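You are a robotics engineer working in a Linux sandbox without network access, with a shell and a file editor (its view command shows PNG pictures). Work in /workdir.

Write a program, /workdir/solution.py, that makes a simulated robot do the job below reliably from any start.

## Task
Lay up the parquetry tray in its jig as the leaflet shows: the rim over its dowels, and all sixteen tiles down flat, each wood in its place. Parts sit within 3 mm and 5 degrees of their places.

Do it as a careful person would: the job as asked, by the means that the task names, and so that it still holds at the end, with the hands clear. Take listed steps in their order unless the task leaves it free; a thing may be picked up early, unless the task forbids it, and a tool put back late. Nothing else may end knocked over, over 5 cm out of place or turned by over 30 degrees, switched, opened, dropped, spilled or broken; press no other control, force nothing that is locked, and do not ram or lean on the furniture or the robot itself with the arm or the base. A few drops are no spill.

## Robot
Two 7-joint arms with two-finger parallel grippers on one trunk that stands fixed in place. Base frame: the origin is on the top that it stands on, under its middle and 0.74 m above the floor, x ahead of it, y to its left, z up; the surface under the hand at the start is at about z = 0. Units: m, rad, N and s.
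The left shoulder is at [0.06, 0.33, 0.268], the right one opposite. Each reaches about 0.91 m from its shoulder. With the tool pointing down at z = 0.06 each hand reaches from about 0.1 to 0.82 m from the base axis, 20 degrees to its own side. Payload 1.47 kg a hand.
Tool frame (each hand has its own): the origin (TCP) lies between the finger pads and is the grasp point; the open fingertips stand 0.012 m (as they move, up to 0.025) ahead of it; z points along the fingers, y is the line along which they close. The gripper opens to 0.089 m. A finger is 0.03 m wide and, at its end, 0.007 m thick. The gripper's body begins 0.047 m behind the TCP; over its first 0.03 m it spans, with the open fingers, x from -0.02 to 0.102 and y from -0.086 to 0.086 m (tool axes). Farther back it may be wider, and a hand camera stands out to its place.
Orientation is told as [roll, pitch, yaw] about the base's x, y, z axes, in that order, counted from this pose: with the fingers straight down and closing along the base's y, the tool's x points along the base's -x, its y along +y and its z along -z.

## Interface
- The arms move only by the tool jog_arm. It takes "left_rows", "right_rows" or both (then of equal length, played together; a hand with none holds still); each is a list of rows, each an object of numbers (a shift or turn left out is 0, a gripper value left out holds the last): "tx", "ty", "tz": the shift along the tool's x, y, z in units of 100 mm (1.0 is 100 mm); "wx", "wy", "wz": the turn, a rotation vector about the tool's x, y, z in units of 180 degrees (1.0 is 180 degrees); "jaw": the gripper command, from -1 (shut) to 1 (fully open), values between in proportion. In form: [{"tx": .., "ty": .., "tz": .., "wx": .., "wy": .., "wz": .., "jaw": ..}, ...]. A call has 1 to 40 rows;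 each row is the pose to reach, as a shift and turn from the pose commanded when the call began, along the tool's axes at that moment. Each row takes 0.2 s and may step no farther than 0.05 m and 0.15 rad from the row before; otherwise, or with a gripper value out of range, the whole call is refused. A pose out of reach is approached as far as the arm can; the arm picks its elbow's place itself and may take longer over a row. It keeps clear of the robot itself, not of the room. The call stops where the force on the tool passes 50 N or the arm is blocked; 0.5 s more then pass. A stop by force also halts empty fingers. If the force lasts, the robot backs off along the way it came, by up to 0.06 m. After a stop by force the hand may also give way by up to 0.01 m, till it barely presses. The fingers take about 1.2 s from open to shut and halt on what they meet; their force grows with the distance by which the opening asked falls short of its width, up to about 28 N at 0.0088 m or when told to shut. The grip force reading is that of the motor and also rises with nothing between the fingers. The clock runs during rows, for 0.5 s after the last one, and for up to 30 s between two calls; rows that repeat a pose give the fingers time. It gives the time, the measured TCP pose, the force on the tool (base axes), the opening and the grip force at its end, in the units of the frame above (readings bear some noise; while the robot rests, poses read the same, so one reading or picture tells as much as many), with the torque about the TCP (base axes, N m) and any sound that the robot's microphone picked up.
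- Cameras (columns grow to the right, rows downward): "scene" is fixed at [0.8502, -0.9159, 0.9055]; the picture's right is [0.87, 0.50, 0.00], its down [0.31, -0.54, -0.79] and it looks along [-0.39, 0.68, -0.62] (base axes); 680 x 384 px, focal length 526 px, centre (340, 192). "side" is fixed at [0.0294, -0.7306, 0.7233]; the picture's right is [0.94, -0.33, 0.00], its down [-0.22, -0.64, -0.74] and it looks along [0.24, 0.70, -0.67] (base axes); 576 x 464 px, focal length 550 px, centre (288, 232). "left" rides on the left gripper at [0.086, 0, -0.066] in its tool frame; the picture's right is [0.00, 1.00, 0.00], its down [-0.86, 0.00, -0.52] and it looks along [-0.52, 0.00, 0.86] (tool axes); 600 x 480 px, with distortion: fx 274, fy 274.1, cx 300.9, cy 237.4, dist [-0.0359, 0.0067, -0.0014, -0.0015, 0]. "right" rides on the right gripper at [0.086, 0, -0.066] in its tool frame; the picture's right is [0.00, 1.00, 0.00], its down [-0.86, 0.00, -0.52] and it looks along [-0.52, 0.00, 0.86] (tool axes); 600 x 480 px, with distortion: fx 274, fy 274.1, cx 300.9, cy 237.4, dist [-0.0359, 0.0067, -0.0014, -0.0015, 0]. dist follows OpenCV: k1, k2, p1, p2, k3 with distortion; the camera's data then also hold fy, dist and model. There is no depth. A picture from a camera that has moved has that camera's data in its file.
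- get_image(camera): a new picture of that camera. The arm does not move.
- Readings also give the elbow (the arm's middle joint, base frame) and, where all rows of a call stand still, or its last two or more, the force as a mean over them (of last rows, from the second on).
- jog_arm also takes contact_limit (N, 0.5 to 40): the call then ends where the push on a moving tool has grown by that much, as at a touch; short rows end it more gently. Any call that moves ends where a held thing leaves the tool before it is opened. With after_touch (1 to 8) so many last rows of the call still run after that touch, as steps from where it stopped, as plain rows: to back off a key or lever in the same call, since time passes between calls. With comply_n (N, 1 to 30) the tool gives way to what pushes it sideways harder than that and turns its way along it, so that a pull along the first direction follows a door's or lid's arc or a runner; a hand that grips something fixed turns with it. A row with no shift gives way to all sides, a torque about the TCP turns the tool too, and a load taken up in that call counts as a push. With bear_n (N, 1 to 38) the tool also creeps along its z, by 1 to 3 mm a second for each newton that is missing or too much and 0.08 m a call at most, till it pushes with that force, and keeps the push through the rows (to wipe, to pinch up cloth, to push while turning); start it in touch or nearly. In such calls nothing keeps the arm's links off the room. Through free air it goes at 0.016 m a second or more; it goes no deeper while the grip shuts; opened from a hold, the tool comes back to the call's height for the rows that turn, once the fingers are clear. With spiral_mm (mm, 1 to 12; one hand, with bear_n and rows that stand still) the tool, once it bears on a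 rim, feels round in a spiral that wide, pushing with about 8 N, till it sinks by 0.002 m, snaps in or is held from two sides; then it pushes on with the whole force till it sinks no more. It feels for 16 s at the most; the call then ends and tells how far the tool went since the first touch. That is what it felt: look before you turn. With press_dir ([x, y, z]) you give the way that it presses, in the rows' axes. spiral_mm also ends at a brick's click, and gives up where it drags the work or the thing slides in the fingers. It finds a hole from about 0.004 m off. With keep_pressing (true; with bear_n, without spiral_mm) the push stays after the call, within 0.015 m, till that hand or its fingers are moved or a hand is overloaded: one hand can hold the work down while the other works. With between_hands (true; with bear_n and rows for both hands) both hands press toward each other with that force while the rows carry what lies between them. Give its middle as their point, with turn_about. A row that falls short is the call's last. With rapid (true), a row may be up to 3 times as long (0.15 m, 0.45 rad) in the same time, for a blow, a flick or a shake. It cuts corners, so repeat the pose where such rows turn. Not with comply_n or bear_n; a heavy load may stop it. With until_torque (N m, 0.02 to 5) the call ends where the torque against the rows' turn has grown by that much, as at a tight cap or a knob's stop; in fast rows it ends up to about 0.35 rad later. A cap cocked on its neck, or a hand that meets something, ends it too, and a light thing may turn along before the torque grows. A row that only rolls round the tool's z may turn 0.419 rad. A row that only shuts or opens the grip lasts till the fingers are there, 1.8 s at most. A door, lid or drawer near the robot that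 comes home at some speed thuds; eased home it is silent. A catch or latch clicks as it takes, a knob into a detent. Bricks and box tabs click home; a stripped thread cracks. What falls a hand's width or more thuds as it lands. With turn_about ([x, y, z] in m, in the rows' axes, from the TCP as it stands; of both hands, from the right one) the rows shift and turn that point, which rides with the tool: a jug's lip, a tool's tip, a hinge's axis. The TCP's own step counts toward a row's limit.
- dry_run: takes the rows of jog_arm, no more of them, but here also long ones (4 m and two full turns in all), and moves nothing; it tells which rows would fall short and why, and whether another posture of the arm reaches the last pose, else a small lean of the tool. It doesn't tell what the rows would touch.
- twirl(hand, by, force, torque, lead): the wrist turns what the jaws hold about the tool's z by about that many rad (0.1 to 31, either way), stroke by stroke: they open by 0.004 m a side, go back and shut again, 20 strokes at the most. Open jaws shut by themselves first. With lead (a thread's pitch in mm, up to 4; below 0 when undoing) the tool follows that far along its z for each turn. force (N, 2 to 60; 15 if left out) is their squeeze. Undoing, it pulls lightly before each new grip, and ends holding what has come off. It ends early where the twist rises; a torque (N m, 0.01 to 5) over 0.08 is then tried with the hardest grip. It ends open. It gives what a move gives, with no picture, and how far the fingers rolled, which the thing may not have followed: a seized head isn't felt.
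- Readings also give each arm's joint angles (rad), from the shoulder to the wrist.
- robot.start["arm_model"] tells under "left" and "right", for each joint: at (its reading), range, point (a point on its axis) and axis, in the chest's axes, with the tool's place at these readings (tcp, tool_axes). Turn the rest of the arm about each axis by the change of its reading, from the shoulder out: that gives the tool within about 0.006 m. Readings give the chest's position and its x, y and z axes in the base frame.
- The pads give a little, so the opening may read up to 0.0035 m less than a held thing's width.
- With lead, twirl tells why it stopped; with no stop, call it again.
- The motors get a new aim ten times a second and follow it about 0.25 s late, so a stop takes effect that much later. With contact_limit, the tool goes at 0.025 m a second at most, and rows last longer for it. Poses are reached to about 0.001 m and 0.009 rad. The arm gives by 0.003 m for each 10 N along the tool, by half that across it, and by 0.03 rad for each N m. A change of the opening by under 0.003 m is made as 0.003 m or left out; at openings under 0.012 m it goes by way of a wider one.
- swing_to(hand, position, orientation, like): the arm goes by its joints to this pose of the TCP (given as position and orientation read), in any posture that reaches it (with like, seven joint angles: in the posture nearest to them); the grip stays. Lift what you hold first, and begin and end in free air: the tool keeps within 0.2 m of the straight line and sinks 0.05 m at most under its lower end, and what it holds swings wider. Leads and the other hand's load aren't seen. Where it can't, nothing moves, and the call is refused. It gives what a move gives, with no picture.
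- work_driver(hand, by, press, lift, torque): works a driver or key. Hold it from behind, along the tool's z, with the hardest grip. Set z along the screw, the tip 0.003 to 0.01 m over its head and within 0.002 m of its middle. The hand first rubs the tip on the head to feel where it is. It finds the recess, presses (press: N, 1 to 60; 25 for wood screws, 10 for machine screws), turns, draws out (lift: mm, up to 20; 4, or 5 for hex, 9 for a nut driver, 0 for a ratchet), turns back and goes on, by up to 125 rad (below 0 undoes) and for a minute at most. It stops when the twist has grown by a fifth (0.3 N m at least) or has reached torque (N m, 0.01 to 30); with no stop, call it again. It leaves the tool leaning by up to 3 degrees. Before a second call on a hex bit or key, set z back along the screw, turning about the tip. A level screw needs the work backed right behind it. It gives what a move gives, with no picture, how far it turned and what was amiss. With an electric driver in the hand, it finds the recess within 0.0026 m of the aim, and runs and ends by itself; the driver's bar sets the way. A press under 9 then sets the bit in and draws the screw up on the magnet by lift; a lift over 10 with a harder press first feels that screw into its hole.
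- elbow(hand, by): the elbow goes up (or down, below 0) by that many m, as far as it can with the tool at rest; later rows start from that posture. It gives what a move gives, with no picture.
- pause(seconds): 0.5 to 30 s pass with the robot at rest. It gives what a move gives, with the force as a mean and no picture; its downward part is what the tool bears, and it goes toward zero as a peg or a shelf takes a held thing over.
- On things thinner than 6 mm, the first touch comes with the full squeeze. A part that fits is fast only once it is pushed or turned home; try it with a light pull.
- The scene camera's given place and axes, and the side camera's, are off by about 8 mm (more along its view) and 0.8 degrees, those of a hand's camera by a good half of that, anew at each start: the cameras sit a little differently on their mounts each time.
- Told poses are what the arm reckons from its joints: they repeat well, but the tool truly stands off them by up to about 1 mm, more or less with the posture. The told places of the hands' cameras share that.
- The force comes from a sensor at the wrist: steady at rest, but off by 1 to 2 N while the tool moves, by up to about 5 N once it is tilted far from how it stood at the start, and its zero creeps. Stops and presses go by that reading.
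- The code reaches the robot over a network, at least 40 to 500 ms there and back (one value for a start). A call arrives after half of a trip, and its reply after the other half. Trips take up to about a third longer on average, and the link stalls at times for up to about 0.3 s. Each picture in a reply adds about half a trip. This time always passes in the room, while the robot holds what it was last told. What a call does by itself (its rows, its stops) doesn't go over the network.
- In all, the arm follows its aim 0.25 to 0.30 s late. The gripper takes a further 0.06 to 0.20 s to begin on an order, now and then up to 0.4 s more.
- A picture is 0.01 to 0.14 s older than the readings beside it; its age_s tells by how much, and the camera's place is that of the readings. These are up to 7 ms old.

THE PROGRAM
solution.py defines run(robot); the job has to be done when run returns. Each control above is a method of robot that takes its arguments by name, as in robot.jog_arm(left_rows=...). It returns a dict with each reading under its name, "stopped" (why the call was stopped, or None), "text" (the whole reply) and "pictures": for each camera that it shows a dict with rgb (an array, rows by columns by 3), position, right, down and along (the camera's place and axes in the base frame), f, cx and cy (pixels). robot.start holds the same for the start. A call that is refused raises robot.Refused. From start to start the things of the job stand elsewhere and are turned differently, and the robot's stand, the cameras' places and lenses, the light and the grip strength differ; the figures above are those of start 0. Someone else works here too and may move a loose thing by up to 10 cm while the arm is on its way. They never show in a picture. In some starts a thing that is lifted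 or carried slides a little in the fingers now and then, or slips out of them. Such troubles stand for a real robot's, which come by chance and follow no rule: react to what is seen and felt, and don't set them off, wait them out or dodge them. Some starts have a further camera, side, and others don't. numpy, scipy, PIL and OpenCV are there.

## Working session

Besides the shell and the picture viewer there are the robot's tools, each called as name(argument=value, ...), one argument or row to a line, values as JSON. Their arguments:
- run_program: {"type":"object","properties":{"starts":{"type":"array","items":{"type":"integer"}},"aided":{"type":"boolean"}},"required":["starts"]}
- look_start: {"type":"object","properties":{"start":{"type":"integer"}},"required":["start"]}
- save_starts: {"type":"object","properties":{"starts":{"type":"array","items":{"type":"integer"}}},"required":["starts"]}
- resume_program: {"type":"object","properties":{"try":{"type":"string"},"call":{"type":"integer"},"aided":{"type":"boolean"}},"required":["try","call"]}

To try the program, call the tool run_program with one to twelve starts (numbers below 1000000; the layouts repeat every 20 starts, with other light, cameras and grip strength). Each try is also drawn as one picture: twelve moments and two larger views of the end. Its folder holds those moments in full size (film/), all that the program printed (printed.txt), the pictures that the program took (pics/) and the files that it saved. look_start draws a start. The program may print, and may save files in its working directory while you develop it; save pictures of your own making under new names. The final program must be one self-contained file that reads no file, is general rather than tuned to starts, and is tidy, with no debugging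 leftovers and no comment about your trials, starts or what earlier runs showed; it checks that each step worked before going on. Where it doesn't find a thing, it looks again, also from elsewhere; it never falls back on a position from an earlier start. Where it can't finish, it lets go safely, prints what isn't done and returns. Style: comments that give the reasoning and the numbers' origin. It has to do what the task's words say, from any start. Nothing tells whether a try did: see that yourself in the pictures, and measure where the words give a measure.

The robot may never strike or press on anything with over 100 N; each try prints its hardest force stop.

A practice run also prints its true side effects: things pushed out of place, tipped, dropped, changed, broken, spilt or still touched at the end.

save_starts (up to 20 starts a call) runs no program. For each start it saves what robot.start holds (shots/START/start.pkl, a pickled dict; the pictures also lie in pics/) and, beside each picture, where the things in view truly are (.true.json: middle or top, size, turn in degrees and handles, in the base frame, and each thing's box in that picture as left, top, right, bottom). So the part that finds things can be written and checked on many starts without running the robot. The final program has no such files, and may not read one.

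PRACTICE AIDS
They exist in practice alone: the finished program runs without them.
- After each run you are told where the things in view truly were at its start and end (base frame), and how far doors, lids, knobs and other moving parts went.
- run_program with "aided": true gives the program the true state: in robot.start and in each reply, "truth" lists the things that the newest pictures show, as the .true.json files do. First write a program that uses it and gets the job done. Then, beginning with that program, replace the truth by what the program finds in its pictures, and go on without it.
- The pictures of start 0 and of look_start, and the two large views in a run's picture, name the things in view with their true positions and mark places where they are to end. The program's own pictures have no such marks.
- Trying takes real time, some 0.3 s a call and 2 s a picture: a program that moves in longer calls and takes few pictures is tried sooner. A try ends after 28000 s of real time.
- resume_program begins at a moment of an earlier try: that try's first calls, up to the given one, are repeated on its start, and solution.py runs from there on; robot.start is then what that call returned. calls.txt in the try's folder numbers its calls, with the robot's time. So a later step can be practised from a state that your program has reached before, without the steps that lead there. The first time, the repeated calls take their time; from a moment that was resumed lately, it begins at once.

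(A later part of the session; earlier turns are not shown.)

View /workdir/pics/m_scene0.png

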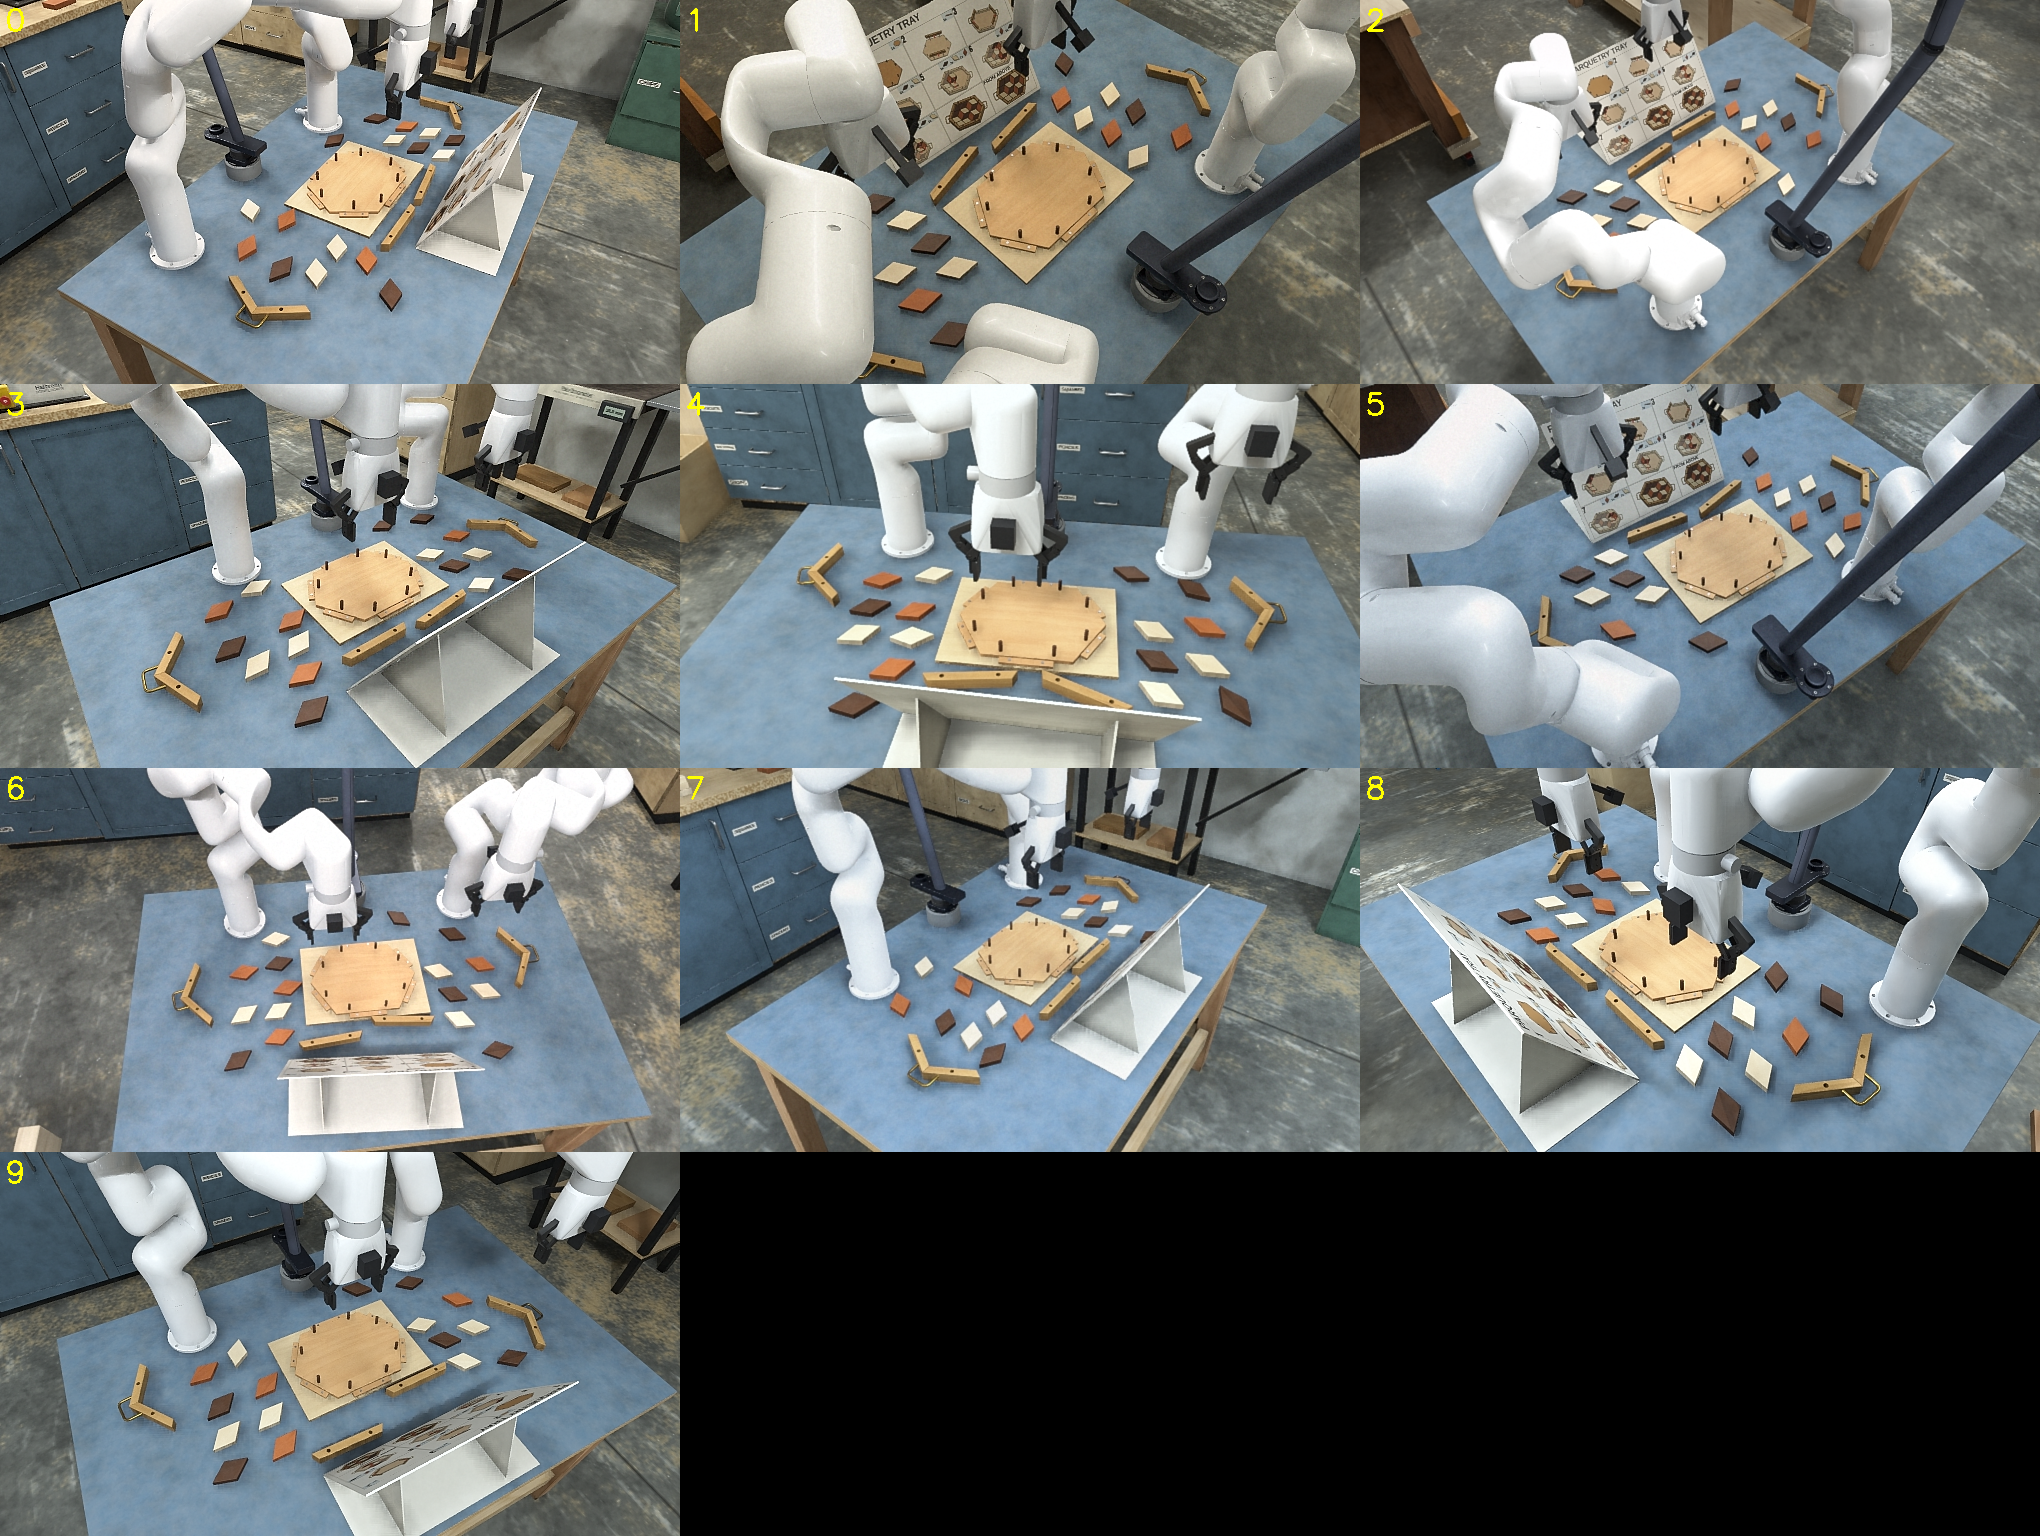

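View /workdir/pics/m_right0.png

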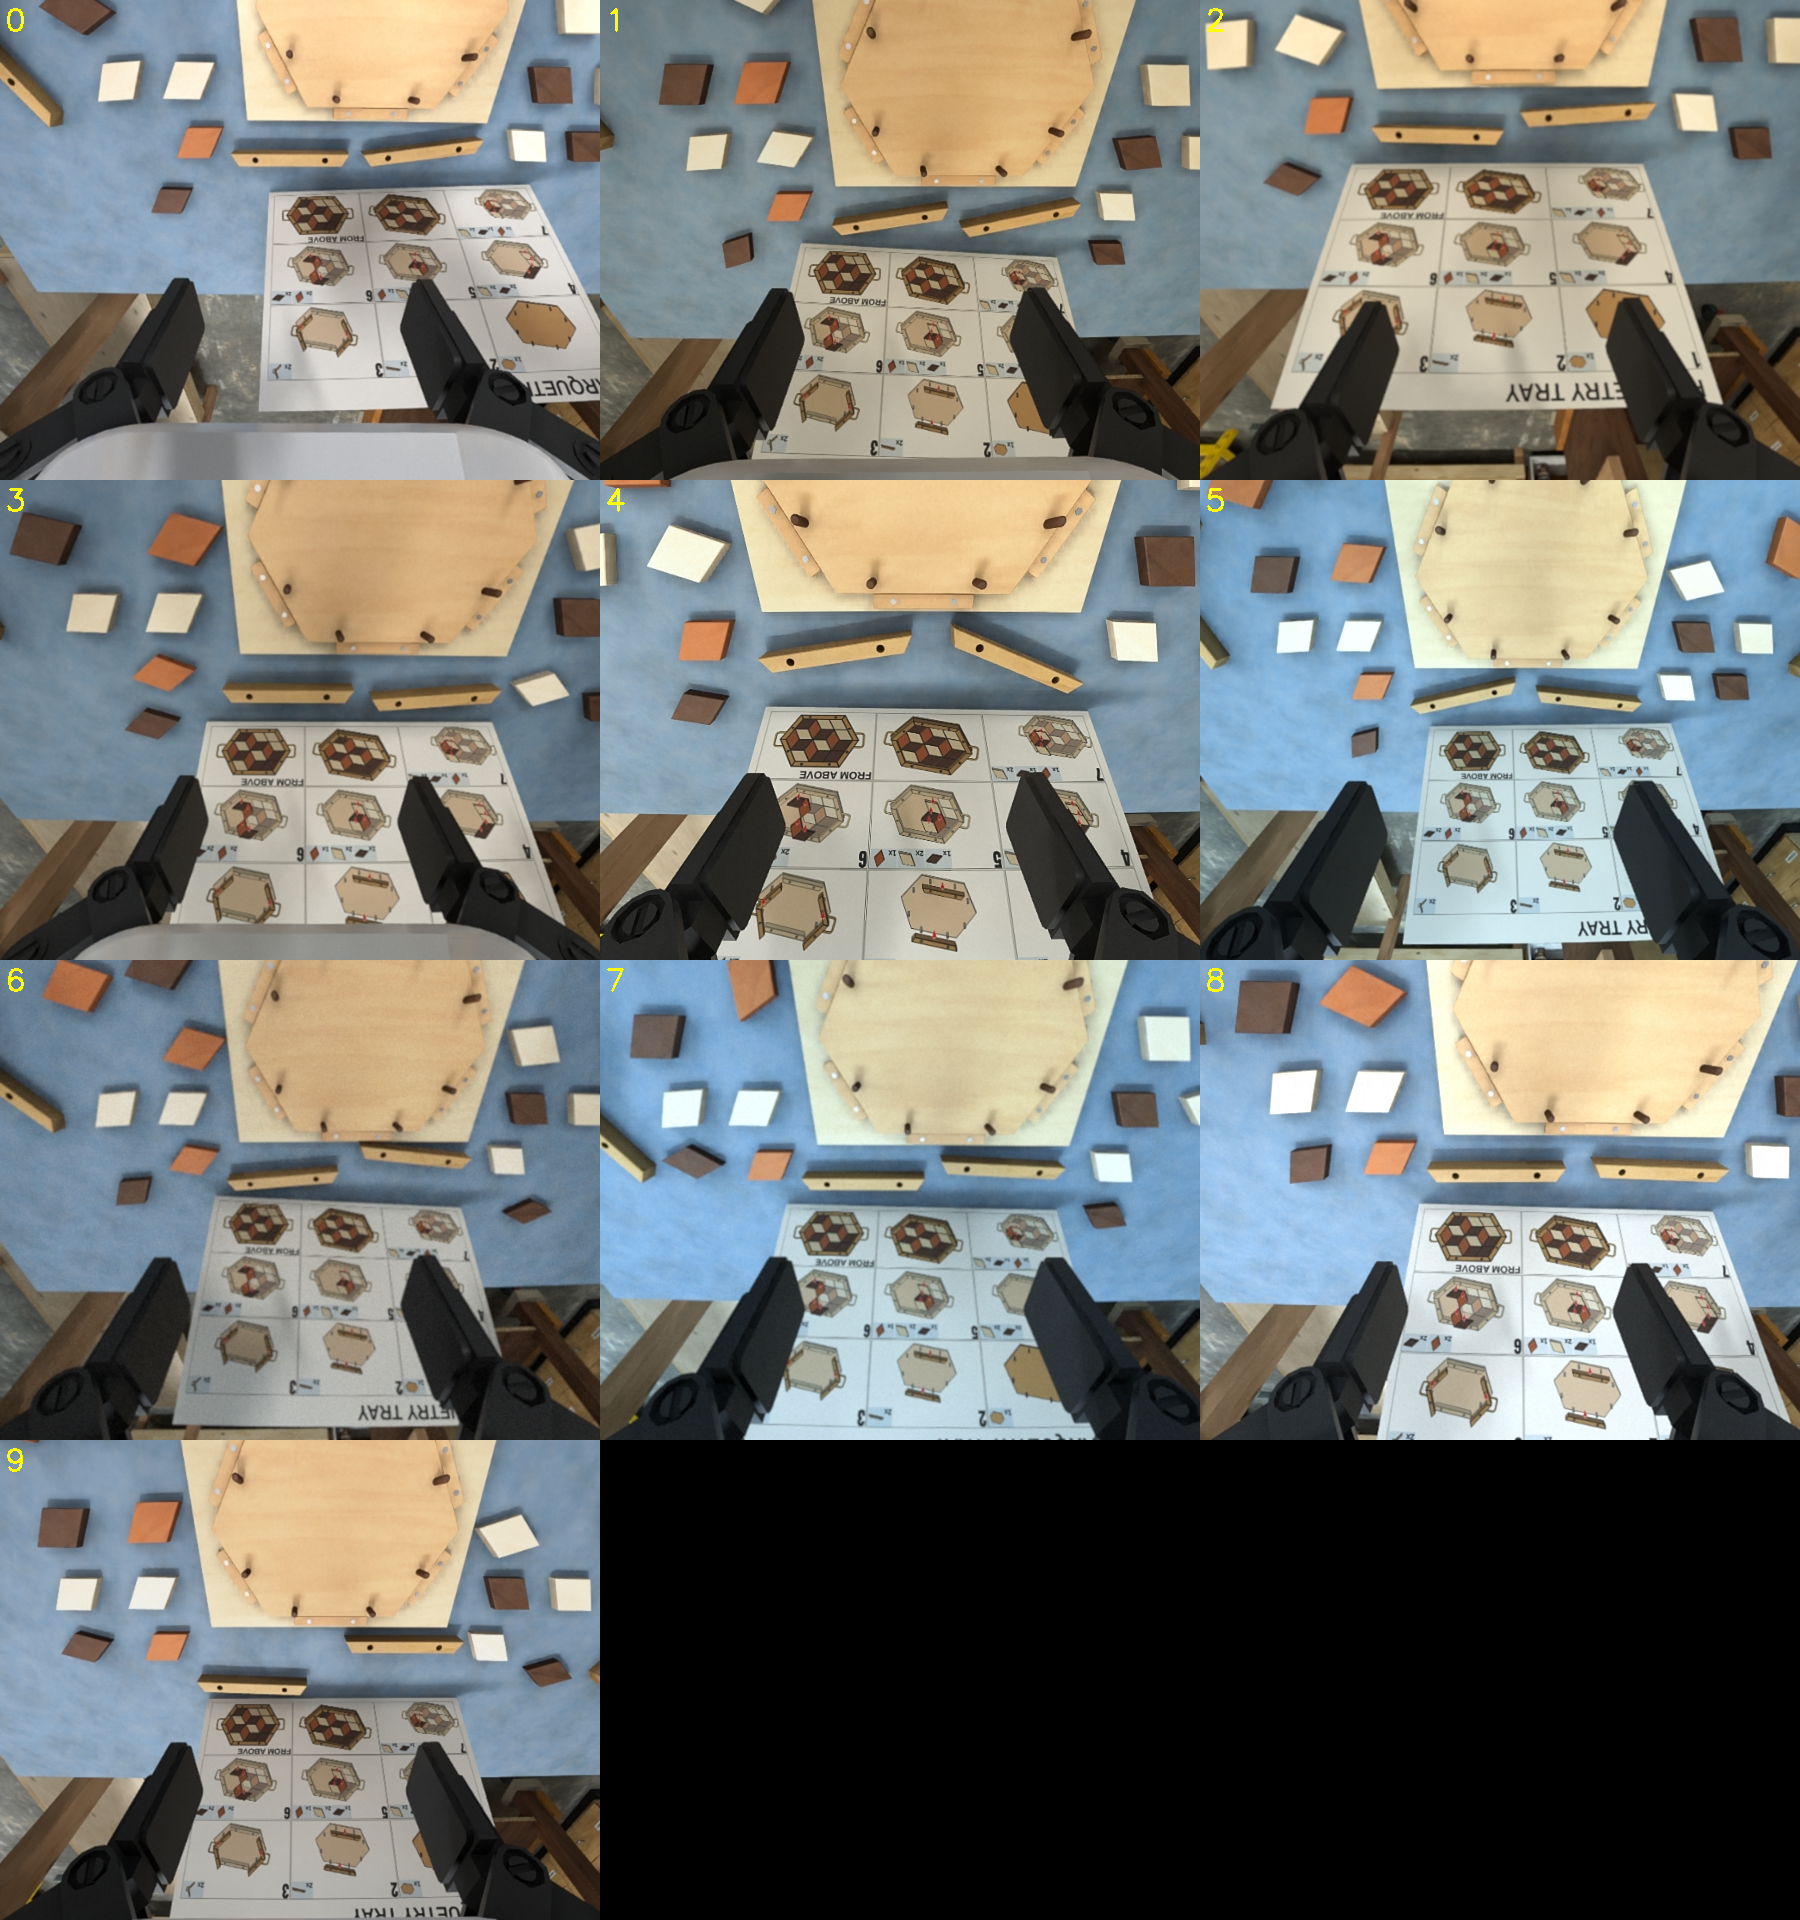

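```bash
cd /workdir; cat > tab.py <<'E'
import pickle, json, glob, numpy as np
np.set_printoptions(precision=4,suppress=True,linewidth=200)
for i in range(20):
    s=pickle.load(open(f'shots/{i}/start.pkl','rb'))
    print('==',i,s['left_position'],s['right_position'],s['chest position'],s['arm_model']['left']['point'][0],s['arm_model']['right']['point'][0])
    for c in ['left','right']:
        p=s['pictures'][c]
        print('  ',c,p['position']-np.array(s[c+'_position']),p['along'],p['f'],p.get('fy'),p['cx'],p['cy'],p.get('dist'),p.get('model'))
E
python3 tab.py; python3 - <<'E'
import json,glob
for i in range(20):
    T={}
    for f in glob.glob(f'/workdir/shots/{i}/pics/*.true.json'):
        for t in json.load(open(f))['things']:
            T[(t['name'],tuple(t['centre']))]=t
    print(i,len(T),sorted(set(k[0] for k in T)))
    if i<20:
        print('   ',[(k[0][:6],k[1][:2],t['yaw']) for k,t in T.items() if 'rim' in k[0]])
E
```

```text
== 0 [0.4118, 0.4909, 0.2698] [0.4629, 0.0078, 0.3441] [0.0, 0.0, 0.268] [0.06, 0.33, 0.0] [0.06, -0.33, 0.0]
   left [-0.0861  0.0014  0.0662] [ 0.5176 -0.001  -0.8556] 274.0 274.1 300.9 237.4 [-0.0359  0.0067 -0.0014 -0.0015  0.    ] radial
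   right [-0.0859  0.0008  0.0659] [ 0.5171  0.0002 -0.8559] 274.0 274.1 300.9 237.4 [-0.0359  0.0067 -0.0014 -0.0015  0.    ] radial
== 1 [0.3573, 0.2942, 0.3349] [0.3839, -0.076, 0.3058] [-0.0001, -0.0, 0.2679] [0.06, 0.33, 0.0] [0.06, -0.33, 0.0]
   left [-0.0871 -0.001   0.0658] [ 0.517  -0.0007 -0.8559] 274.0 274.1 300.9 237.4 [-0.0359  0.0067 -0.0014 -0.0015  0.    ] radial
   right [-0.0877 -0.0001  0.0659] [ 0.5173  0.0017 -0.8559] 274.0 274.1 300.9 237.4 [-0.0359  0.0067 -0.0014 -0.0015  0.    ] radial
== 2 [0.4295, 0.3171, 0.2729] [0.5084, -0.0185, 0.3294] [-0.0, 0.0002, 0.2678] [0.06, 0.33, 0.0] [0.06, -0.33, 0.0]
   left [-0.087  -0.0011  0.0659] [ 0.518   0.0015 -0.8554] 274.0 274.1 300.9 237.4 [-0.0359  0.0067 -0.0014 -0.0015  0.    ] radial
   right [-0.0871  0.      0.066 ] [ 0.5177 -0.0003 -0.8556] 274.0 274.1 300.9 237.4 [-0.0359  0.0067 -0.0014 -0.0015  0.    ] radial
== 3 [0.4344, 0.1595, 0.2708] [0.4206, -0.1921, 0.2687] [-0.0, -0.0002, 0.2682] [0.06, 0.33, 0.0] [0.06, -0.33, 0.0]
   left [-0.0877 -0.0014  0.0664] [ 0.5173  0.0004 -0.8558] 274.0 274.1 300.9 237.4 [-0.0359  0.0067 -0.0014 -0.0015  0.    ] radial
   right [-0.0868 -0.0002  0.0647] [ 0.5175  0.0006 -0.8557] 274.0 274.1 300.9 237.4 [-0.0359  0.0067 -0.0014 -0.0015  0.    ] radial
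== 4 [0.3471, 0.3058, 0.3505] [0.462, -0.0255, 0.2515] [-0.0, -0.0, 0.2678] [0.06, 0.33, 0.0] [0.06, -0.33, 0.0]
   left [-0.0846  0.0006  0.0664] [ 0.5188 -0.0002 -0.8549] 274.0 274.1 300.9 237.4 [-0.0359  0.0067 -0.0014 -0.0015  0.    ] radial
   right [-0.0854 -0.0005  0.0656] [ 0.5195  0.0001 -0.8545] 274.0 274.1 300.9 237.4 [-0.0359  0.0067 -0.0014 -0.0015  0.    ] radial
== 5 [0.352, 0.1711, 0.3528] [0.365, -0.1407, 0.3447] [0.0001, 0.0001, 0.268] [0.06, 0.33, 0.0] [0.06, -0.33, 0.0]
   left [-0.0866  0.0011  0.0662] [ 0.517   0.0007 -0.8559] 274.0 274.1 300.9 237.4 [-0.0359  0.0067 -0.0014 -0.0015  0.    ] radial
   right [-0.0862  0.0004  0.066 ] [ 0.5175  0.0018 -0.8557] 274.0 274.1 300.9 237.4 [-0.0359  0.0067 -0.0014 -0.0015  0.    ] radial
== 6 [0.3621, 0.2879, 0.3509] [0.382, -0.0863, 0.3288] [0.0001, 0.0, 0.268] [0.06, 0.33, 0.0] [0.06, -0.33, 0.0]
   left [-0.0879 -0.0004  0.0661] [ 0.5174 -0.0012 -0.8557] 274.0 274.1 300.9 237.4 [-0.0359  0.0067 -0.0014 -0.0015  0.    ] radial
   right [-0.0875  0.0003  0.0659] [ 0.5183 -0.0014 -0.8553] 274.0 274.1 300.9 237.4 [-0.0359  0.0067 -0.0014 -0.0015  0.    ] radial
== 7 [0.4179, 0.374, 0.2607] [0.3888, -0.0519, 0.2975] [-0.0001, -0.0, 0.268] [0.06, 0.33, 0.0] [0.06, -0.33, 0.0]
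   left [-0.0856 -0.0011  0.0659] [ 0.5176 -0.0001 -0.8556] 274.0 274.1 300.9 237.4 [-0.0359  0.0067 -0.0014 -0.0015  0.    ] radial
   right [-0.0864 -0.0008  0.0662] [ 0.516  -0.0005 -0.8566] 274.0 274.1 300.9 237.4 [-0.0359  0.0067 -0.0014 -0.0015  0.    ] radial
== 8 [0.4401, 0.1425, 0.2639] [0.4196, -0.1959, 0.2616] [0.0001, -0.0, 0.268] [0.06, 0.33, 0.0] [0.06, -0.33, 0.0]
   left [-0.0864  0.0018  0.0661] [ 0.5168  0.0012 -0.8561] 274.0 274.1 300.9 237.4 [-0.0359  0.0067 -0.0014 -0.0015  0.    ] radial
   right [-0.086   0.0008  0.0658] [ 0.5169  0.0005 -0.8561] 274.0 274.1 300.9 237.4 [-0.0359  0.0067 -0.0014 -0.0015  0.    ] radial
== 9 [0.4551, 0.419, 0.2906] [0.3893, -0.0403, 0.3159] [0.0001, -0.0, 0.268] [0.06, 0.33, 0.0] [0.06, -0.33, 0.0]
   left [-0.0862 -0.0015  0.0663] [ 0.5179  0.0005 -0.8555] 274.0 274.1 300.9 237.4 [-0.0359  0.0067 -0.0014 -0.0015  0.    ] radial
   right [-0.0869 -0.0009  0.066 ] [ 0.5166  0.0007 -0.8562] 274.0 274.1 300.9 237.4 [-0.0359  0.0067 -0.0014 -0.0015  0.    ] radial
== 10 [0.4442, 0.389, 0.2949] [0.3899, -0.037, 0.293] [-0.0, -0.0001, 0.2682] [0.06, 0.33, 0.0] [0.06, -0.33, 0.0]
   left [-0.0879  0.      0.066 ] [ 0.5179 -0.0005 -0.8555] 274.0 274.1 300.9 237.4 [-0.0359  0.0067 -0.0014 -0.0015  0.    ] radial
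   right [-0.0869  0.0009  0.0659] [ 0.5177 -0.0006 -0.8556] 274.0 274.1 300.9 237.4 [-0.0359  0.0067 -0.0014 -0.0015  0.    ] radial
== 11 [0.3567, 0.1615, 0.3524] [0.4121, -0.2098, 0.251] [-0.0001, -0.0001, 0.268] [0.06, 0.33, 0.0] [0.06, -0.33, 0.0]
   left [-0.0853 -0.001   0.0661] [ 0.5168 -0.0007 -0.856 ] 274.0 274.1 300.9 237.4 [-0.0359  0.0067 -0.0014 -0.0015  0.    ] radial
   right [-0.0862 -0.0012  0.0661] [ 0.5173 -0.0015 -0.8558] 274.0 274.1 300.9 237.4 [-0.0359  0.0067 -0.0014 -0.0015  0.    ] radial
== 12 [0.3716, 0.5221, 0.3247] [0.3888, 0.0432, 0.3414] [0.0, -0.0001, 0.2681] [0.06, 0.33, 0.0] [0.06, -0.33, 0.0]
   left [-0.0854 -0.0014  0.0662] [ 0.5165  0.0017 -0.8563] 274.0 274.1 300.9 237.4 [-0.0359  0.0067 -0.0014 -0.0015  0.    ] radial
   right [-0.0866 -0.0009  0.0656] [ 0.518  -0.0001 -0.8553] 274.0 274.1 300.9 237.4 [-0.0359  0.0067 -0.0014 -0.0015  0.    ] radial
== 13 [0.4851, 0.4103, 0.2927] [0.4616, -0.0381, 0.2598] [-0.0001, 0.0001, 0.2679] [0.06, 0.33, 0.0] [0.06, -0.33, 0.0]
   left [-0.0874 -0.0008  0.0664] [ 0.5151 -0.0021 -0.8571] 274.0 274.1 300.9 237.4 [-0.0359  0.0067 -0.0014 -0.0015  0.    ] radial
   right [-0.0874  0.      0.066 ] [ 0.5157 -0.0026 -0.8568] 274.0 274.1 300.9 237.4 [-0.0359  0.0067 -0.0014 -0.0015  0.    ] radial
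== 14 [0.0685, 0.7304, 0.3485] [0.3865, 0.0597, 0.2873] [0.0, 0.0001, 0.2681] [0.06, 0.33, 0.0] [0.06, -0.33, 0.0]
   left [-0.0875  0.0008  0.0662] [ 0.5176  0.0005 -0.8557] 274.0 274.1 300.9 237.4 [-0.0359  0.0067 -0.0014 -0.0015  0.    ] radial
   right [-0.0864  0.0007  0.066 ] [ 0.5162  0.0009 -0.8565] 274.0 274.1 300.9 237.4 [-0.0359  0.0067 -0.0014 -0.0015  0.    ] radial
== 15 [0.4287, 0.3666, 0.2954] [0.4596, -0.0548, 0.2575] [0.0, -0.0001, 0.2679] [0.06, 0.33, 0.0] [0.06, -0.33, 0.0]
   left [-0.0861  0.0011  0.066 ] [ 0.517  -0.0024 -0.8559] 274.0 274.1 300.9 237.4 [-0.0359  0.0067 -0.0014 -0.0015  0.    ] radial
   right [-0.0858  0.0005  0.0659] [ 0.516  -0.0016 -0.8566] 274.0 274.1 300.9 237.4 [-0.0359  0.0067 -0.0014 -0.0015  0.    ] radial
== 16 [0.3927, 0.2444, 0.2742] [0.3837, -0.0779, 0.3346] [-0.0001, -0.0001, 0.2681] [0.06, 0.33, 0.0] [0.06, -0.33, 0.0]
   left [-0.086   0.0016  0.0656] [ 0.5174  0.0019 -0.8557] 274.0 274.1 300.9 237.4 [-0.0359  0.0067 -0.0014 -0.0015  0.    ] radial
   right [-0.0853  0.0005  0.0658] [ 0.5162  0.0017 -0.8565] 274.0 274.1 300.9 237.4 [-0.0359  0.0067 -0.0014 -0.0015  0.    ] radial
== 17 [0.3696, 0.2781, 0.3266] [0.3906, -0.0296, 0.2962] [-0.0, -0.0, 0.2679] [0.06, 0.33, 0.0] [0.06, -0.33, 0.0]
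   left [-0.0863  0.0014  0.0662] [ 0.5167 -0.0002 -0.8562] 274.0 274.1 300.9 237.4 [-0.0359  0.0067 -0.0014 -0.0015  0.    ] radial
   right [-0.0861  0.0007  0.066 ] [ 0.5175  0.0002 -0.8557] 274.0 274.1 300.9 237.4 [-0.0359  0.0067 -0.0014 -0.0015  0.    ] radial
== 18 [0.4103, 0.2131, 0.3105] [0.4379, -0.1497, 0.2627] [-0.0001, -0.0, 0.268] [0.06, 0.33, 0.0] [0.06, -0.33, 0.0]
   left [-0.0873  0.0008  0.0651] [ 0.5172 -0.0019 -0.8558] 274.0 274.1 300.9 237.4 [-0.0359  0.0067 -0.0014 -0.0015  0.    ] radial
   right [-0.087   0.0013  0.0658] [ 0.5185 -0.0009 -0.8551] 274.0 274.1 300.9 237.4 [-0.0359  0.0067 -0.0014 -0.0015  0.    ] radial
== 19 [0.469, 0.384, 0.2463] [0.5646, -0.031, 0.2706] [0.0, 0.0001, 0.2679] [0.06, 0.33, 0.0] [0.06, -0.33, 0.0]
   left [-0.0879  0.0002  0.0659] [ 0.5181 -0.002  -0.8553] 274.0 274.1 300.9 237.4 [-0.0359  0.0067 -0.0014 -0.0015  0.    ] radial
   right [-0.0888  0.0007  0.0652] [ 0.5172 -0.0011 -0.8559] 274.0 274.1 300.9 237.4 [-0.0359  0.0067 -0.0014 -0.0015  0.    ] radial
0 16 ['maple tile', 'rim end', 'rim rail', 'walnut tile']
    [('rim ra', (0.475, 0.18), -82.0), ('rim en', (0.337, -0.381), -88.0), ('rim ra', (0.486, -0.01), -90.0), ('rim en', (0.384, 0.588), 61.0)]
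1 16 ['maple tile', 'rim end', 'rim rail', 'walnut tile']
    [('rim ra', (0.482, 0.094), -77.0), ('rim en', (0.272, -0.492), -97.0), ('rim ra', (0.483, -0.094), -80.0), ('rim en', (0.293, 0.459), 92.0)]
2 16 ['maple tile', 'rim end', 'rim rail', 'walnut tile']
    [('rim ra', (0.467, 0.094), -87.0), ('rim en', (0.33, -0.502), -115.0), ('rim ra', (0.49, -0.098), -92.0), ('rim en', (0.272, 0.475), 105.0)]
3 16 ['maple tile', 'rim end', 'rim rail', 'walnut tile']
    [('rim ra', (0.491, -0.015), -85.0), ('rim en', (0.31, -0.594), -99.0), ('rim ra', (0.486, -0.21), -90.0), ('rim en', (0.347, 0.401), 109.0)]
4 16 ['maple tile', 'rim end', 'rim rail', 'walnut tile']
    [('rim ra', (0.487, 0.107), -111.0), ('rim en', (0.221, -0.483), -72.0), ('rim ra', (0.477, -0.094), -82.0), ('rim en', (0.231, 0.463), 89.0)]
5 16 ['maple tile', 'rim end', 'rim rail', 'walnut tile']
    [('rim ra', (0.484, -0.001), -96.0), ('rim en', (0.321, -0.573), -107.0), ('rim ra', (0.479, -0.198), -76.0), ('rim en', (0.338, 0.358), 93.0)]
6 16 ['maple tile', 'rim end', 'rim rail', 'walnut tile']
    [('rim ra', (0.454, 0.088), -96.0), ('rim en', (0.32, -0.481), -77.0), ('rim ra', (0.492, -0.108), -85.0), ('rim en', (0.284, 0.465), 92.0)]
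7 16 ['maple tile', 'rim end', 'rim rail', 'walnut tile']
    [('rim ra', (0.465, 0.08), -93.0), ('rim en', (0.381, -0.459), -90.0), ('rim ra', (0.486, -0.11), -90.0), ('rim en', (0.335, 0.466), 84.0)]
8 16 ['maple tile', 'rim end', 'rim rail', 'walnut tile']
    [('rim ra', (0.476, -0.003), -92.0), ('rim en', (0.238, -0.566), -84.0), ('rim ra', (0.481, -0.207), -89.0), ('rim en', (0.294, 0.356), 83.0)]
9 16 ['maple tile', 'rim end', 'rim rail', 'walnut tile']
    [('rim ra', (0.459, 0.107), -90.0), ('rim en', (0.22, -0.493), -83.0), ('rim ra', (0.529, -0.117), -92.0), ('rim en', (0.422, 0.475), 94.0)]
10 16 ['maple tile', 'rim end', 'rim rail', 'walnut tile']
    [('rim ra', (0.468, 0.078), -105.0), ('rim en', (0.424, -0.472), -86.0), ('rim ra', (0.481, -0.108), -94.0), ('rim en', (0.313, 0.493), 103.0)]
11 16 ['maple tile', 'rim end', 'rim rail', 'walnut tile']
    [('rim ra', (0.467, -0.009), -97.0), ('rim en', (0.282, -0.559), -86.0), ('rim ra', (0.482, -0.198), -78.0), ('rim en', (0.449, 0.381), 107.0)]
12 16 ['maple tile', 'rim end', 'rim rail', 'walnut tile']
    [('rim ra', (0.484, 0.204), -94.0), ('rim en', (0.299, -0.406), -65.0), ('rim ra', (0.505, -0.01), -92.0), ('rim en', (0.248, 0.577), 70.0)]
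13 16 ['maple tile', 'rim end', 'rim rail', 'walnut tile']
    [('rim ra', (0.492, 0.1), -84.0), ('rim en', (0.249, -0.488), -74.0), ('rim ra', (0.479, -0.089), -82.0), ('rim en', (0.279, 0.485), 96.0)]
14 16 ['maple tile', 'rim end', 'rim rail', 'walnut tile']
    [('rim ra', (0.414, 0.332), -92.0), ('rim en', (0.341, -0.246), -122.0), ('rim ra', (0.424, 0.146), -104.0), ('rim en', (0.21, 0.749), 101.0)]
15 16 ['maple tile', 'rim end', 'rim rail', 'walnut tile']
    [('rim ra', (0.496, 0.079), -94.0), ('rim en', (0.392, -0.491), -90.0), ('rim ra', (0.475, -0.109), -90.0), ('rim en', (0.456, 0.485), 67.0)]
16 16 ['maple tile', 'rim end', 'rim rail', 'walnut tile']
    [('rim ra', (0.461, 0.083), -84.0), ('rim en', (0.263, -0.479), -101.0), ('rim ra', (0.482, -0.109), -86.0), ('rim en', (0.424, 0.466), 98.0)]
17 16 ['maple tile', 'rim end', 'rim rail', 'walnut tile']
    [('rim ra', (0.467, 0.088), -96.0), ('rim en', (0.354, -0.457), -88.0), ('rim ra', (0.494, -0.109), -89.0), ('rim en', (0.306, 0.495), 88.0)]
18 16 ['maple tile', 'rim end', 'rim rail', 'walnut tile']
    [('rim ra', (0.493, 0.002), -93.0), ('rim en', (0.339, -0.583), -79.0), ('rim ra', (0.479, -0.186), -82.0), ('rim en', (0.308, 0.392), 93.0)]
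19 16 ['maple tile', 'rim end', 'rim rail', 'walnut tile']
    [('rim ra', (0.503, 0.099), -85.0), ('rim en', (0.442, -0.473), -87.0), ('rim ra', (0.488, -0.101), -88.0), ('rim en', (0.381, 0.482), 90.0)]
```

look_start(
  start=4,
)

```text
time_s: 0.0
left_position: [0.3471, 0.3058, 0.3505]
left_orientation: [0.0, 0.0, 0.0]
left_ft_force: [0.0, 0.0, 0.0]
left_ft_torque: [0.0, 0.0, 0.0]
left_finger_gap: 0.0887
left_gripper_force: 0.1
left_joint angles: [0.974, -0.815, -0.546, 2.231, -0.389, 1.642, -2.592]
left_elbow: [-0.02, 0.496, 0.502]
right_position: [0.462, -0.0255, 0.2515]
right_orientation: [0.0, 0.0, 0.0]
right_ft_force: [0.0, 0.0, 0.0]
right_ft_torque: [0.0, 0.0, 0.0]
right_finger_gap: 0.0887
right_gripper_force: 0.1
right_joint angles: [0.358, 0.105, 0.304, 1.854, -0.035, 1.189, -2.468]
right_elbow: [0.1301, -0.287, 0.5541]
chest position: [-0.0, -0.0, 0.2678]
chest axes: [[1.0, -0.0002, 0.0], [0.0002, 1.0, 0.0], [0.0, 0.0, 1.0]]
pictures: runs/002_start4/pics/000_scene.png, runs/002_start4/pics/000_right.png, runs/002_start4/pics/000_left.png, runs/002_start4/pics/000_side.png
```

View /workdir/runs/002_start4/pics/000_scene.png

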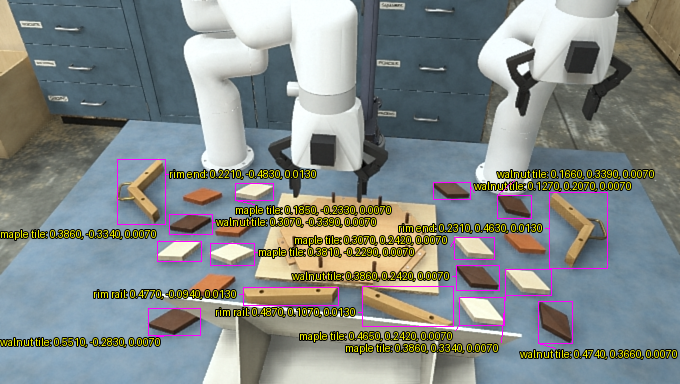

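```bash
cd /workdir; python3 -c "
import cv2, numpy as np
i=cv2.imread('shots/4/pics/000_right.png')[220:480,120:540]
i=cv2.resize(i[::-1,::-1],None,fx=3,fy=3,interpolation=cv2.INTER_CUBIC)
cv2.imwrite('pics/a.png',i)
"; ls runs runs/*
```

```text
runs:
002_start4

runs/002_start4:
pics
```

View /workdir/pics/a.png

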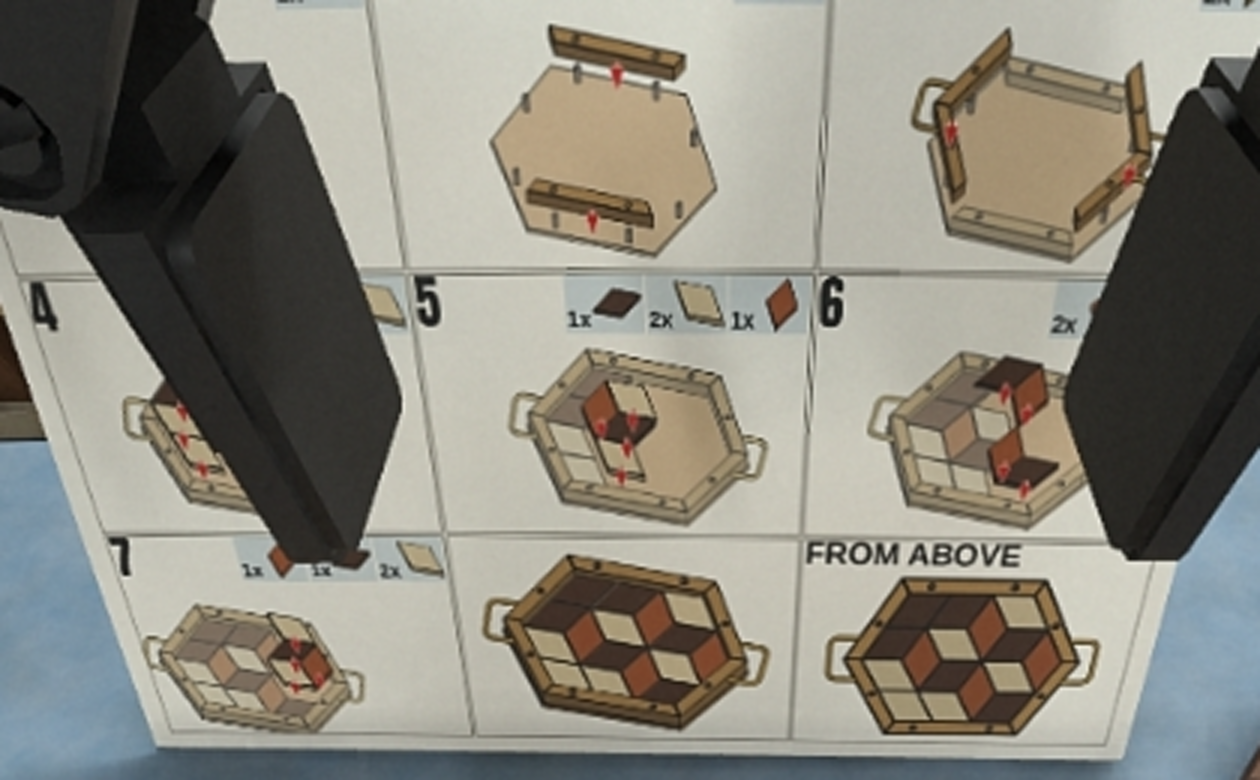

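```bash
cd /workdir; cat > solution.py <<'E'
import numpy as np, time, pickle, os
from scipy.spatial.transform import Rotation as Rot
R0=np.diag([-1.,1,-1])
def rot(rpy): return Rot.from_euler('xyz',rpy).as_matrix()@R0
class Arm:
    def __init__(s,robot,name):
        s.r=robot; s.n=name; s.sync(robot.start)
    def sync(s,rep):
        s.p=np.array(rep[s.n+'_position']); s.R=rot(rep[s.n+'_orientation'])
    def go(s,p,rpy,jaw=None,**kw):
        p=np.array(p,float); R=rot(rpy)
        d=s.R.T@(p-s.p); w=Rot.from_matrix(s.R.T@R).as_rotvec()
        n=int(max(1,np.ceil(max(np.linalg.norm(d)/0.04,np.linalg.norm(w)/0.13))))
        rows=[]
        for i in list(range(1,n+1))+[n]:
            f=i/n
            row=dict(zip(['tx','ty','tz','wx','wy','wz'],[float(v) for v in list(d*f*10)+list(w*f/np.pi)]))
            if jaw is not None: row['jaw']=jaw
            rows.append(row)
        t=time.time()
        rep=s.r.jog_arm(**{s.n+'_rows':rows},**kw)
        print('go',p,rpy,'real',round(time.time()-t,2),list(rep['pictures'].keys()) if 'pictures' in rep else None)
        print(rep['text'])
        s.p=p; s.R=R
        return rep
def run(robot):
    print(os.getcwd(), os.listdir('.'))
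    print([a for a in dir(robot) if not a.startswith('_')])
    print(robot.start.get('truth'))
    L=Arm(robot,'left'); R=Arm(robot,'right')
    def pic(c):
        t=time.time(); r=robot.get_image(camera=c); print('pic',round(time.time()-t,2),r.keys(),r['text']); return r
    print(robot.dry_run(right_rows=[{'tx':-6.0}])['text'])
    print(robot.dry_run(right_rows=[{'tx':1.0},{'tx':1.0,'wz':0.9}]))
    R.go([0.45,0.0,0.25],[0,-0.5,0]); pic('right')
    R.go([0.52,-0.08,0.16],[0,-0.4,0]); pic('right')
    R.go([0.52,0.05,0.16],[0,-0.4,0]); pic('right')
    R.go([0.52,0.14,0.2],[0,-0.5,0]); pic('right')
    R.go([0.52,0.0,0.22],[0,-0.5,0]); pic('right')
    R.go([0.33,0.0,0.22],[0,0,0]); pic('right')
    R.go([0.25,0.0,0.20],[0,0.5,0]); pic('right')
    R.go([0.30,0.0,0.10],[0,0,0]); pic('right')
    R.go([0.40,0.0,0.06],[0,0,0],jaw=0.0); pic('right')
    r=R.go([0.47,-0.094,0.05],[0,0,0],jaw=-1.0); r=pic('right')
    print(r.get('truth'))
    R.go([0.38,-0.23,0.05],[0,0,0],jaw=0.3); pic('right')
    print(robot.pause(seconds=1.0)['text'])
E
```

```text
(no output)
```

run_program(
  starts=[4],
  aided=true,
)

```text
start 4: the program ran to its end; ended at 27 s after 25 calls; force stops 0; side effects: none; picture: runs/003_start4/film.png
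truly, at the start (base frame, m): rim rail middle [0.487, 0.107, 0.013], turned -111.0 degrees; rim end middle [0.221, -0.483, 0.013], turned -72.0 degrees; rim rail middle [0.477, -0.094, 0.013], turned -82.0 degrees; rim end middle [0.231, 0.463, 0.013], turned 89.0 degrees; maple tile middle [0.465, 0.242, 0.007], turned -121.0 degrees; maple tile middle [0.381, -0.229, 0.007], turned -78.0 degrees; maple tile middle [0.386, 0.334, 0.007], turned -120.0 degrees; maple tile middle [0.185, -0.233, 0.007], turned -68.0 degrees; maple tile middle [0.307, 0.242, 0.007], turned -120.0 degrees; maple tile middle [0.386, -0.334, 0.007], turned -57.0 degrees; walnut tile middle [0.127, 0.207, 0.007], turned -111.0 degrees; walnut tile middle [0.474, 0.366, 0.007], turned -153.0 degrees; walnut tile middle [0.166, 0.339, 0.007], turned -134.0 degrees; walnut tile middle [0.307, -0.339, 0.007], turned -65.0 degrees; walnut tile middle [0.551, -0.283, 0.007], turned -71.0 degrees; walnut tile middle [0.386, 0.242, 0.007], turned -119.0 degrees
truly, at the end (base frame, m): rim rail middle [0.487, 0.107, 0.013], turned -111.0 degrees; rim end middle [0.221, -0.483, 0.013], turned -72.0 degrees; rim rail middle [0.476, -0.097, 0.013], turned -82.0 degrees; rim end middle [0.231, 0.463, 0.013], turned 89.0 degrees; maple tile middle [0.465, 0.242, 0.007], turned -121.0 degrees; maple tile middle [0.381, -0.229, 0.007], turned -78.0 degrees; maple tile middle [0.386, 0.334, 0.007], turned -120.0 degrees; maple tile middle [0.185, -0.233, 0.007], turned -68.0 degrees; maple tile middle [0.307, 0.242, 0.007], turned -120.0 degrees; maple tile middle [0.386, -0.334, 0.007], turned -57.0 degrees; walnut tile middle [0.127, 0.207, 0.007], turned -111.0 degrees; walnut tile middle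 [0.474, 0.366, 0.007], turned -153.0 degrees; walnut tile middle [0.166, 0.339, 0.007], turned -134.0 degrees; walnut tile middle [0.307, -0.339, 0.007], turned -65.0 degrees; walnut tile middle [0.551, -0.283, 0.007], turned -71.0 degrees; walnut tile middle [0.386, 0.242, 0.007], turned -119.0 degrees
: [0.086, 0.05, 0.014], 'yaw': -111.0, 'tilt': 0, 'foot_top_z': [0.0, 0.014]}, {'name': 'walnut tile', 'centre': [0.474, 0.366, 0.007], 'size': [0.086, 0.05, 0.014], 'yaw': -153.0, 'tilt': 0, 'foot_top_z': [0.0, 0.014]}, {'name': 'walnut tile', 'centre': [0.166, 0.339, 0.007], 'size': [0.086, 0.05, 0.014], 'yaw': -134.0, 'tilt': 0, 'foot_top_z': [0.0, 0.014]}, {'name': 'walnut tile', 'centre': [0.307, -0.339, 0.007], 'size': [0.086, 0.05, 0.014], 'yaw': -65.0, 'tilt': 0, 'foot_top_z': [0.0, 0.014]}, {'name': 'walnut tile', 'centre': [0.551, -0.283, 0.007], 'size': [0.086, 0.05, 0.014], 'yaw': -71.0, 'tilt': 0, 'foot_top_z': [0.0, 0.014]}, {'name': 'walnut tile', 'centre': [0.386, 0.242, 0.007], 'size': [0.086, 0.05, 0.014], 'yaw': -119.0, 'tilt': 0, 'foot_top_z': [0.0, 0.014]}]
go [ 0.38 -0.23  0.05] [0, 0, 0] real 2.72 []
time_s: 24.6
left_position: [0.3471, 0.3056, 0.3504]
left_orientation: [0.0, 0.0, 0.0]
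left_ft_force: [-0.2, 0.0, -0.1]
left_ft_torque: [0.0, -0.03, 0.0]
left_finger_gap: 0.0887
left_gripper_force: 0.1
left_joint angles: [0.974, -0.815, -0.546, 2.231, -0.389, 1.642, -2.594]
left_elbow: [-0.02, 0.496, 0.502]
right_position: [0.3799, -0.2302, 0.0501]
right_orientation: [-0.001, -0.002, 0.003]
right_ft_force: [0.2, 0.3, -0.2]
right_ft_torque: [-0.05, 0.04, 0.0]
right_finger_gap: 0.0581
right_gripper_force: 0.1
right_joint angles: [0.154, -0.073, 0.152, 2.731, 0.021, 0.483, -2.857]
right_elbow: [0.089, -0.317, 0.564]
right joints allow a turn about the tool's z of: [5.934, -0.175]
chest position: [-0.0, -0.0, 0.2678]
chest axes: [[1.0, -0.0001, 0.0], [0.0001, 1.0, 0.0], [0.0, 0.0, 1.0]]
pic 1.28 dict_keys(['stopped', 'text', 'taken', 'truth', 'pictures']) taken
time_s: 26.8
left_position: [0.3472, 0.3056, 0.3504]
left_orientation: [0.0, 0.0, 0.0]
left_ft_force: [-0.2, 0.2, -0.1]
left_mean force: [-0.19, 0.09, -0.09]
left_ft_torque: [-0.03, -0.02, 0.0]
left_finger_gap: 0.0887
left_gripper_force: 0.1
left_joint angles: [0.974, -0.815, -0.546, 2.231, -0.389, 1.642, -2.594]
left_elbow: [-0.02, 0.496, 0.502]
right_position: [0.3802, -0.2298, 0.0501]
right_orientation: [-0.001, 0.0, 0.003]
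right_ft_force: [0.2, 0.2, -0.4]
right_mean force: [0.1, 0.24, -0.16]
right_ft_torque: [-0.03, 0.05, 0.0]
right_finger_gap: 0.0581
right_gripper_force: 0.0
right_joint angles: [0.155, -0.073, 0.154, 2.73, 0.019, 0.483, -2.855]
right_elbow: [0.089, -0.317, 0.564]
chest position: [-0.0, -0.0, 0.2678]
chest axes: [[1.0, 0.0, 0.0], [0.0, 1.0, 0.0], [0.0, 0.0, 1.0]]
```

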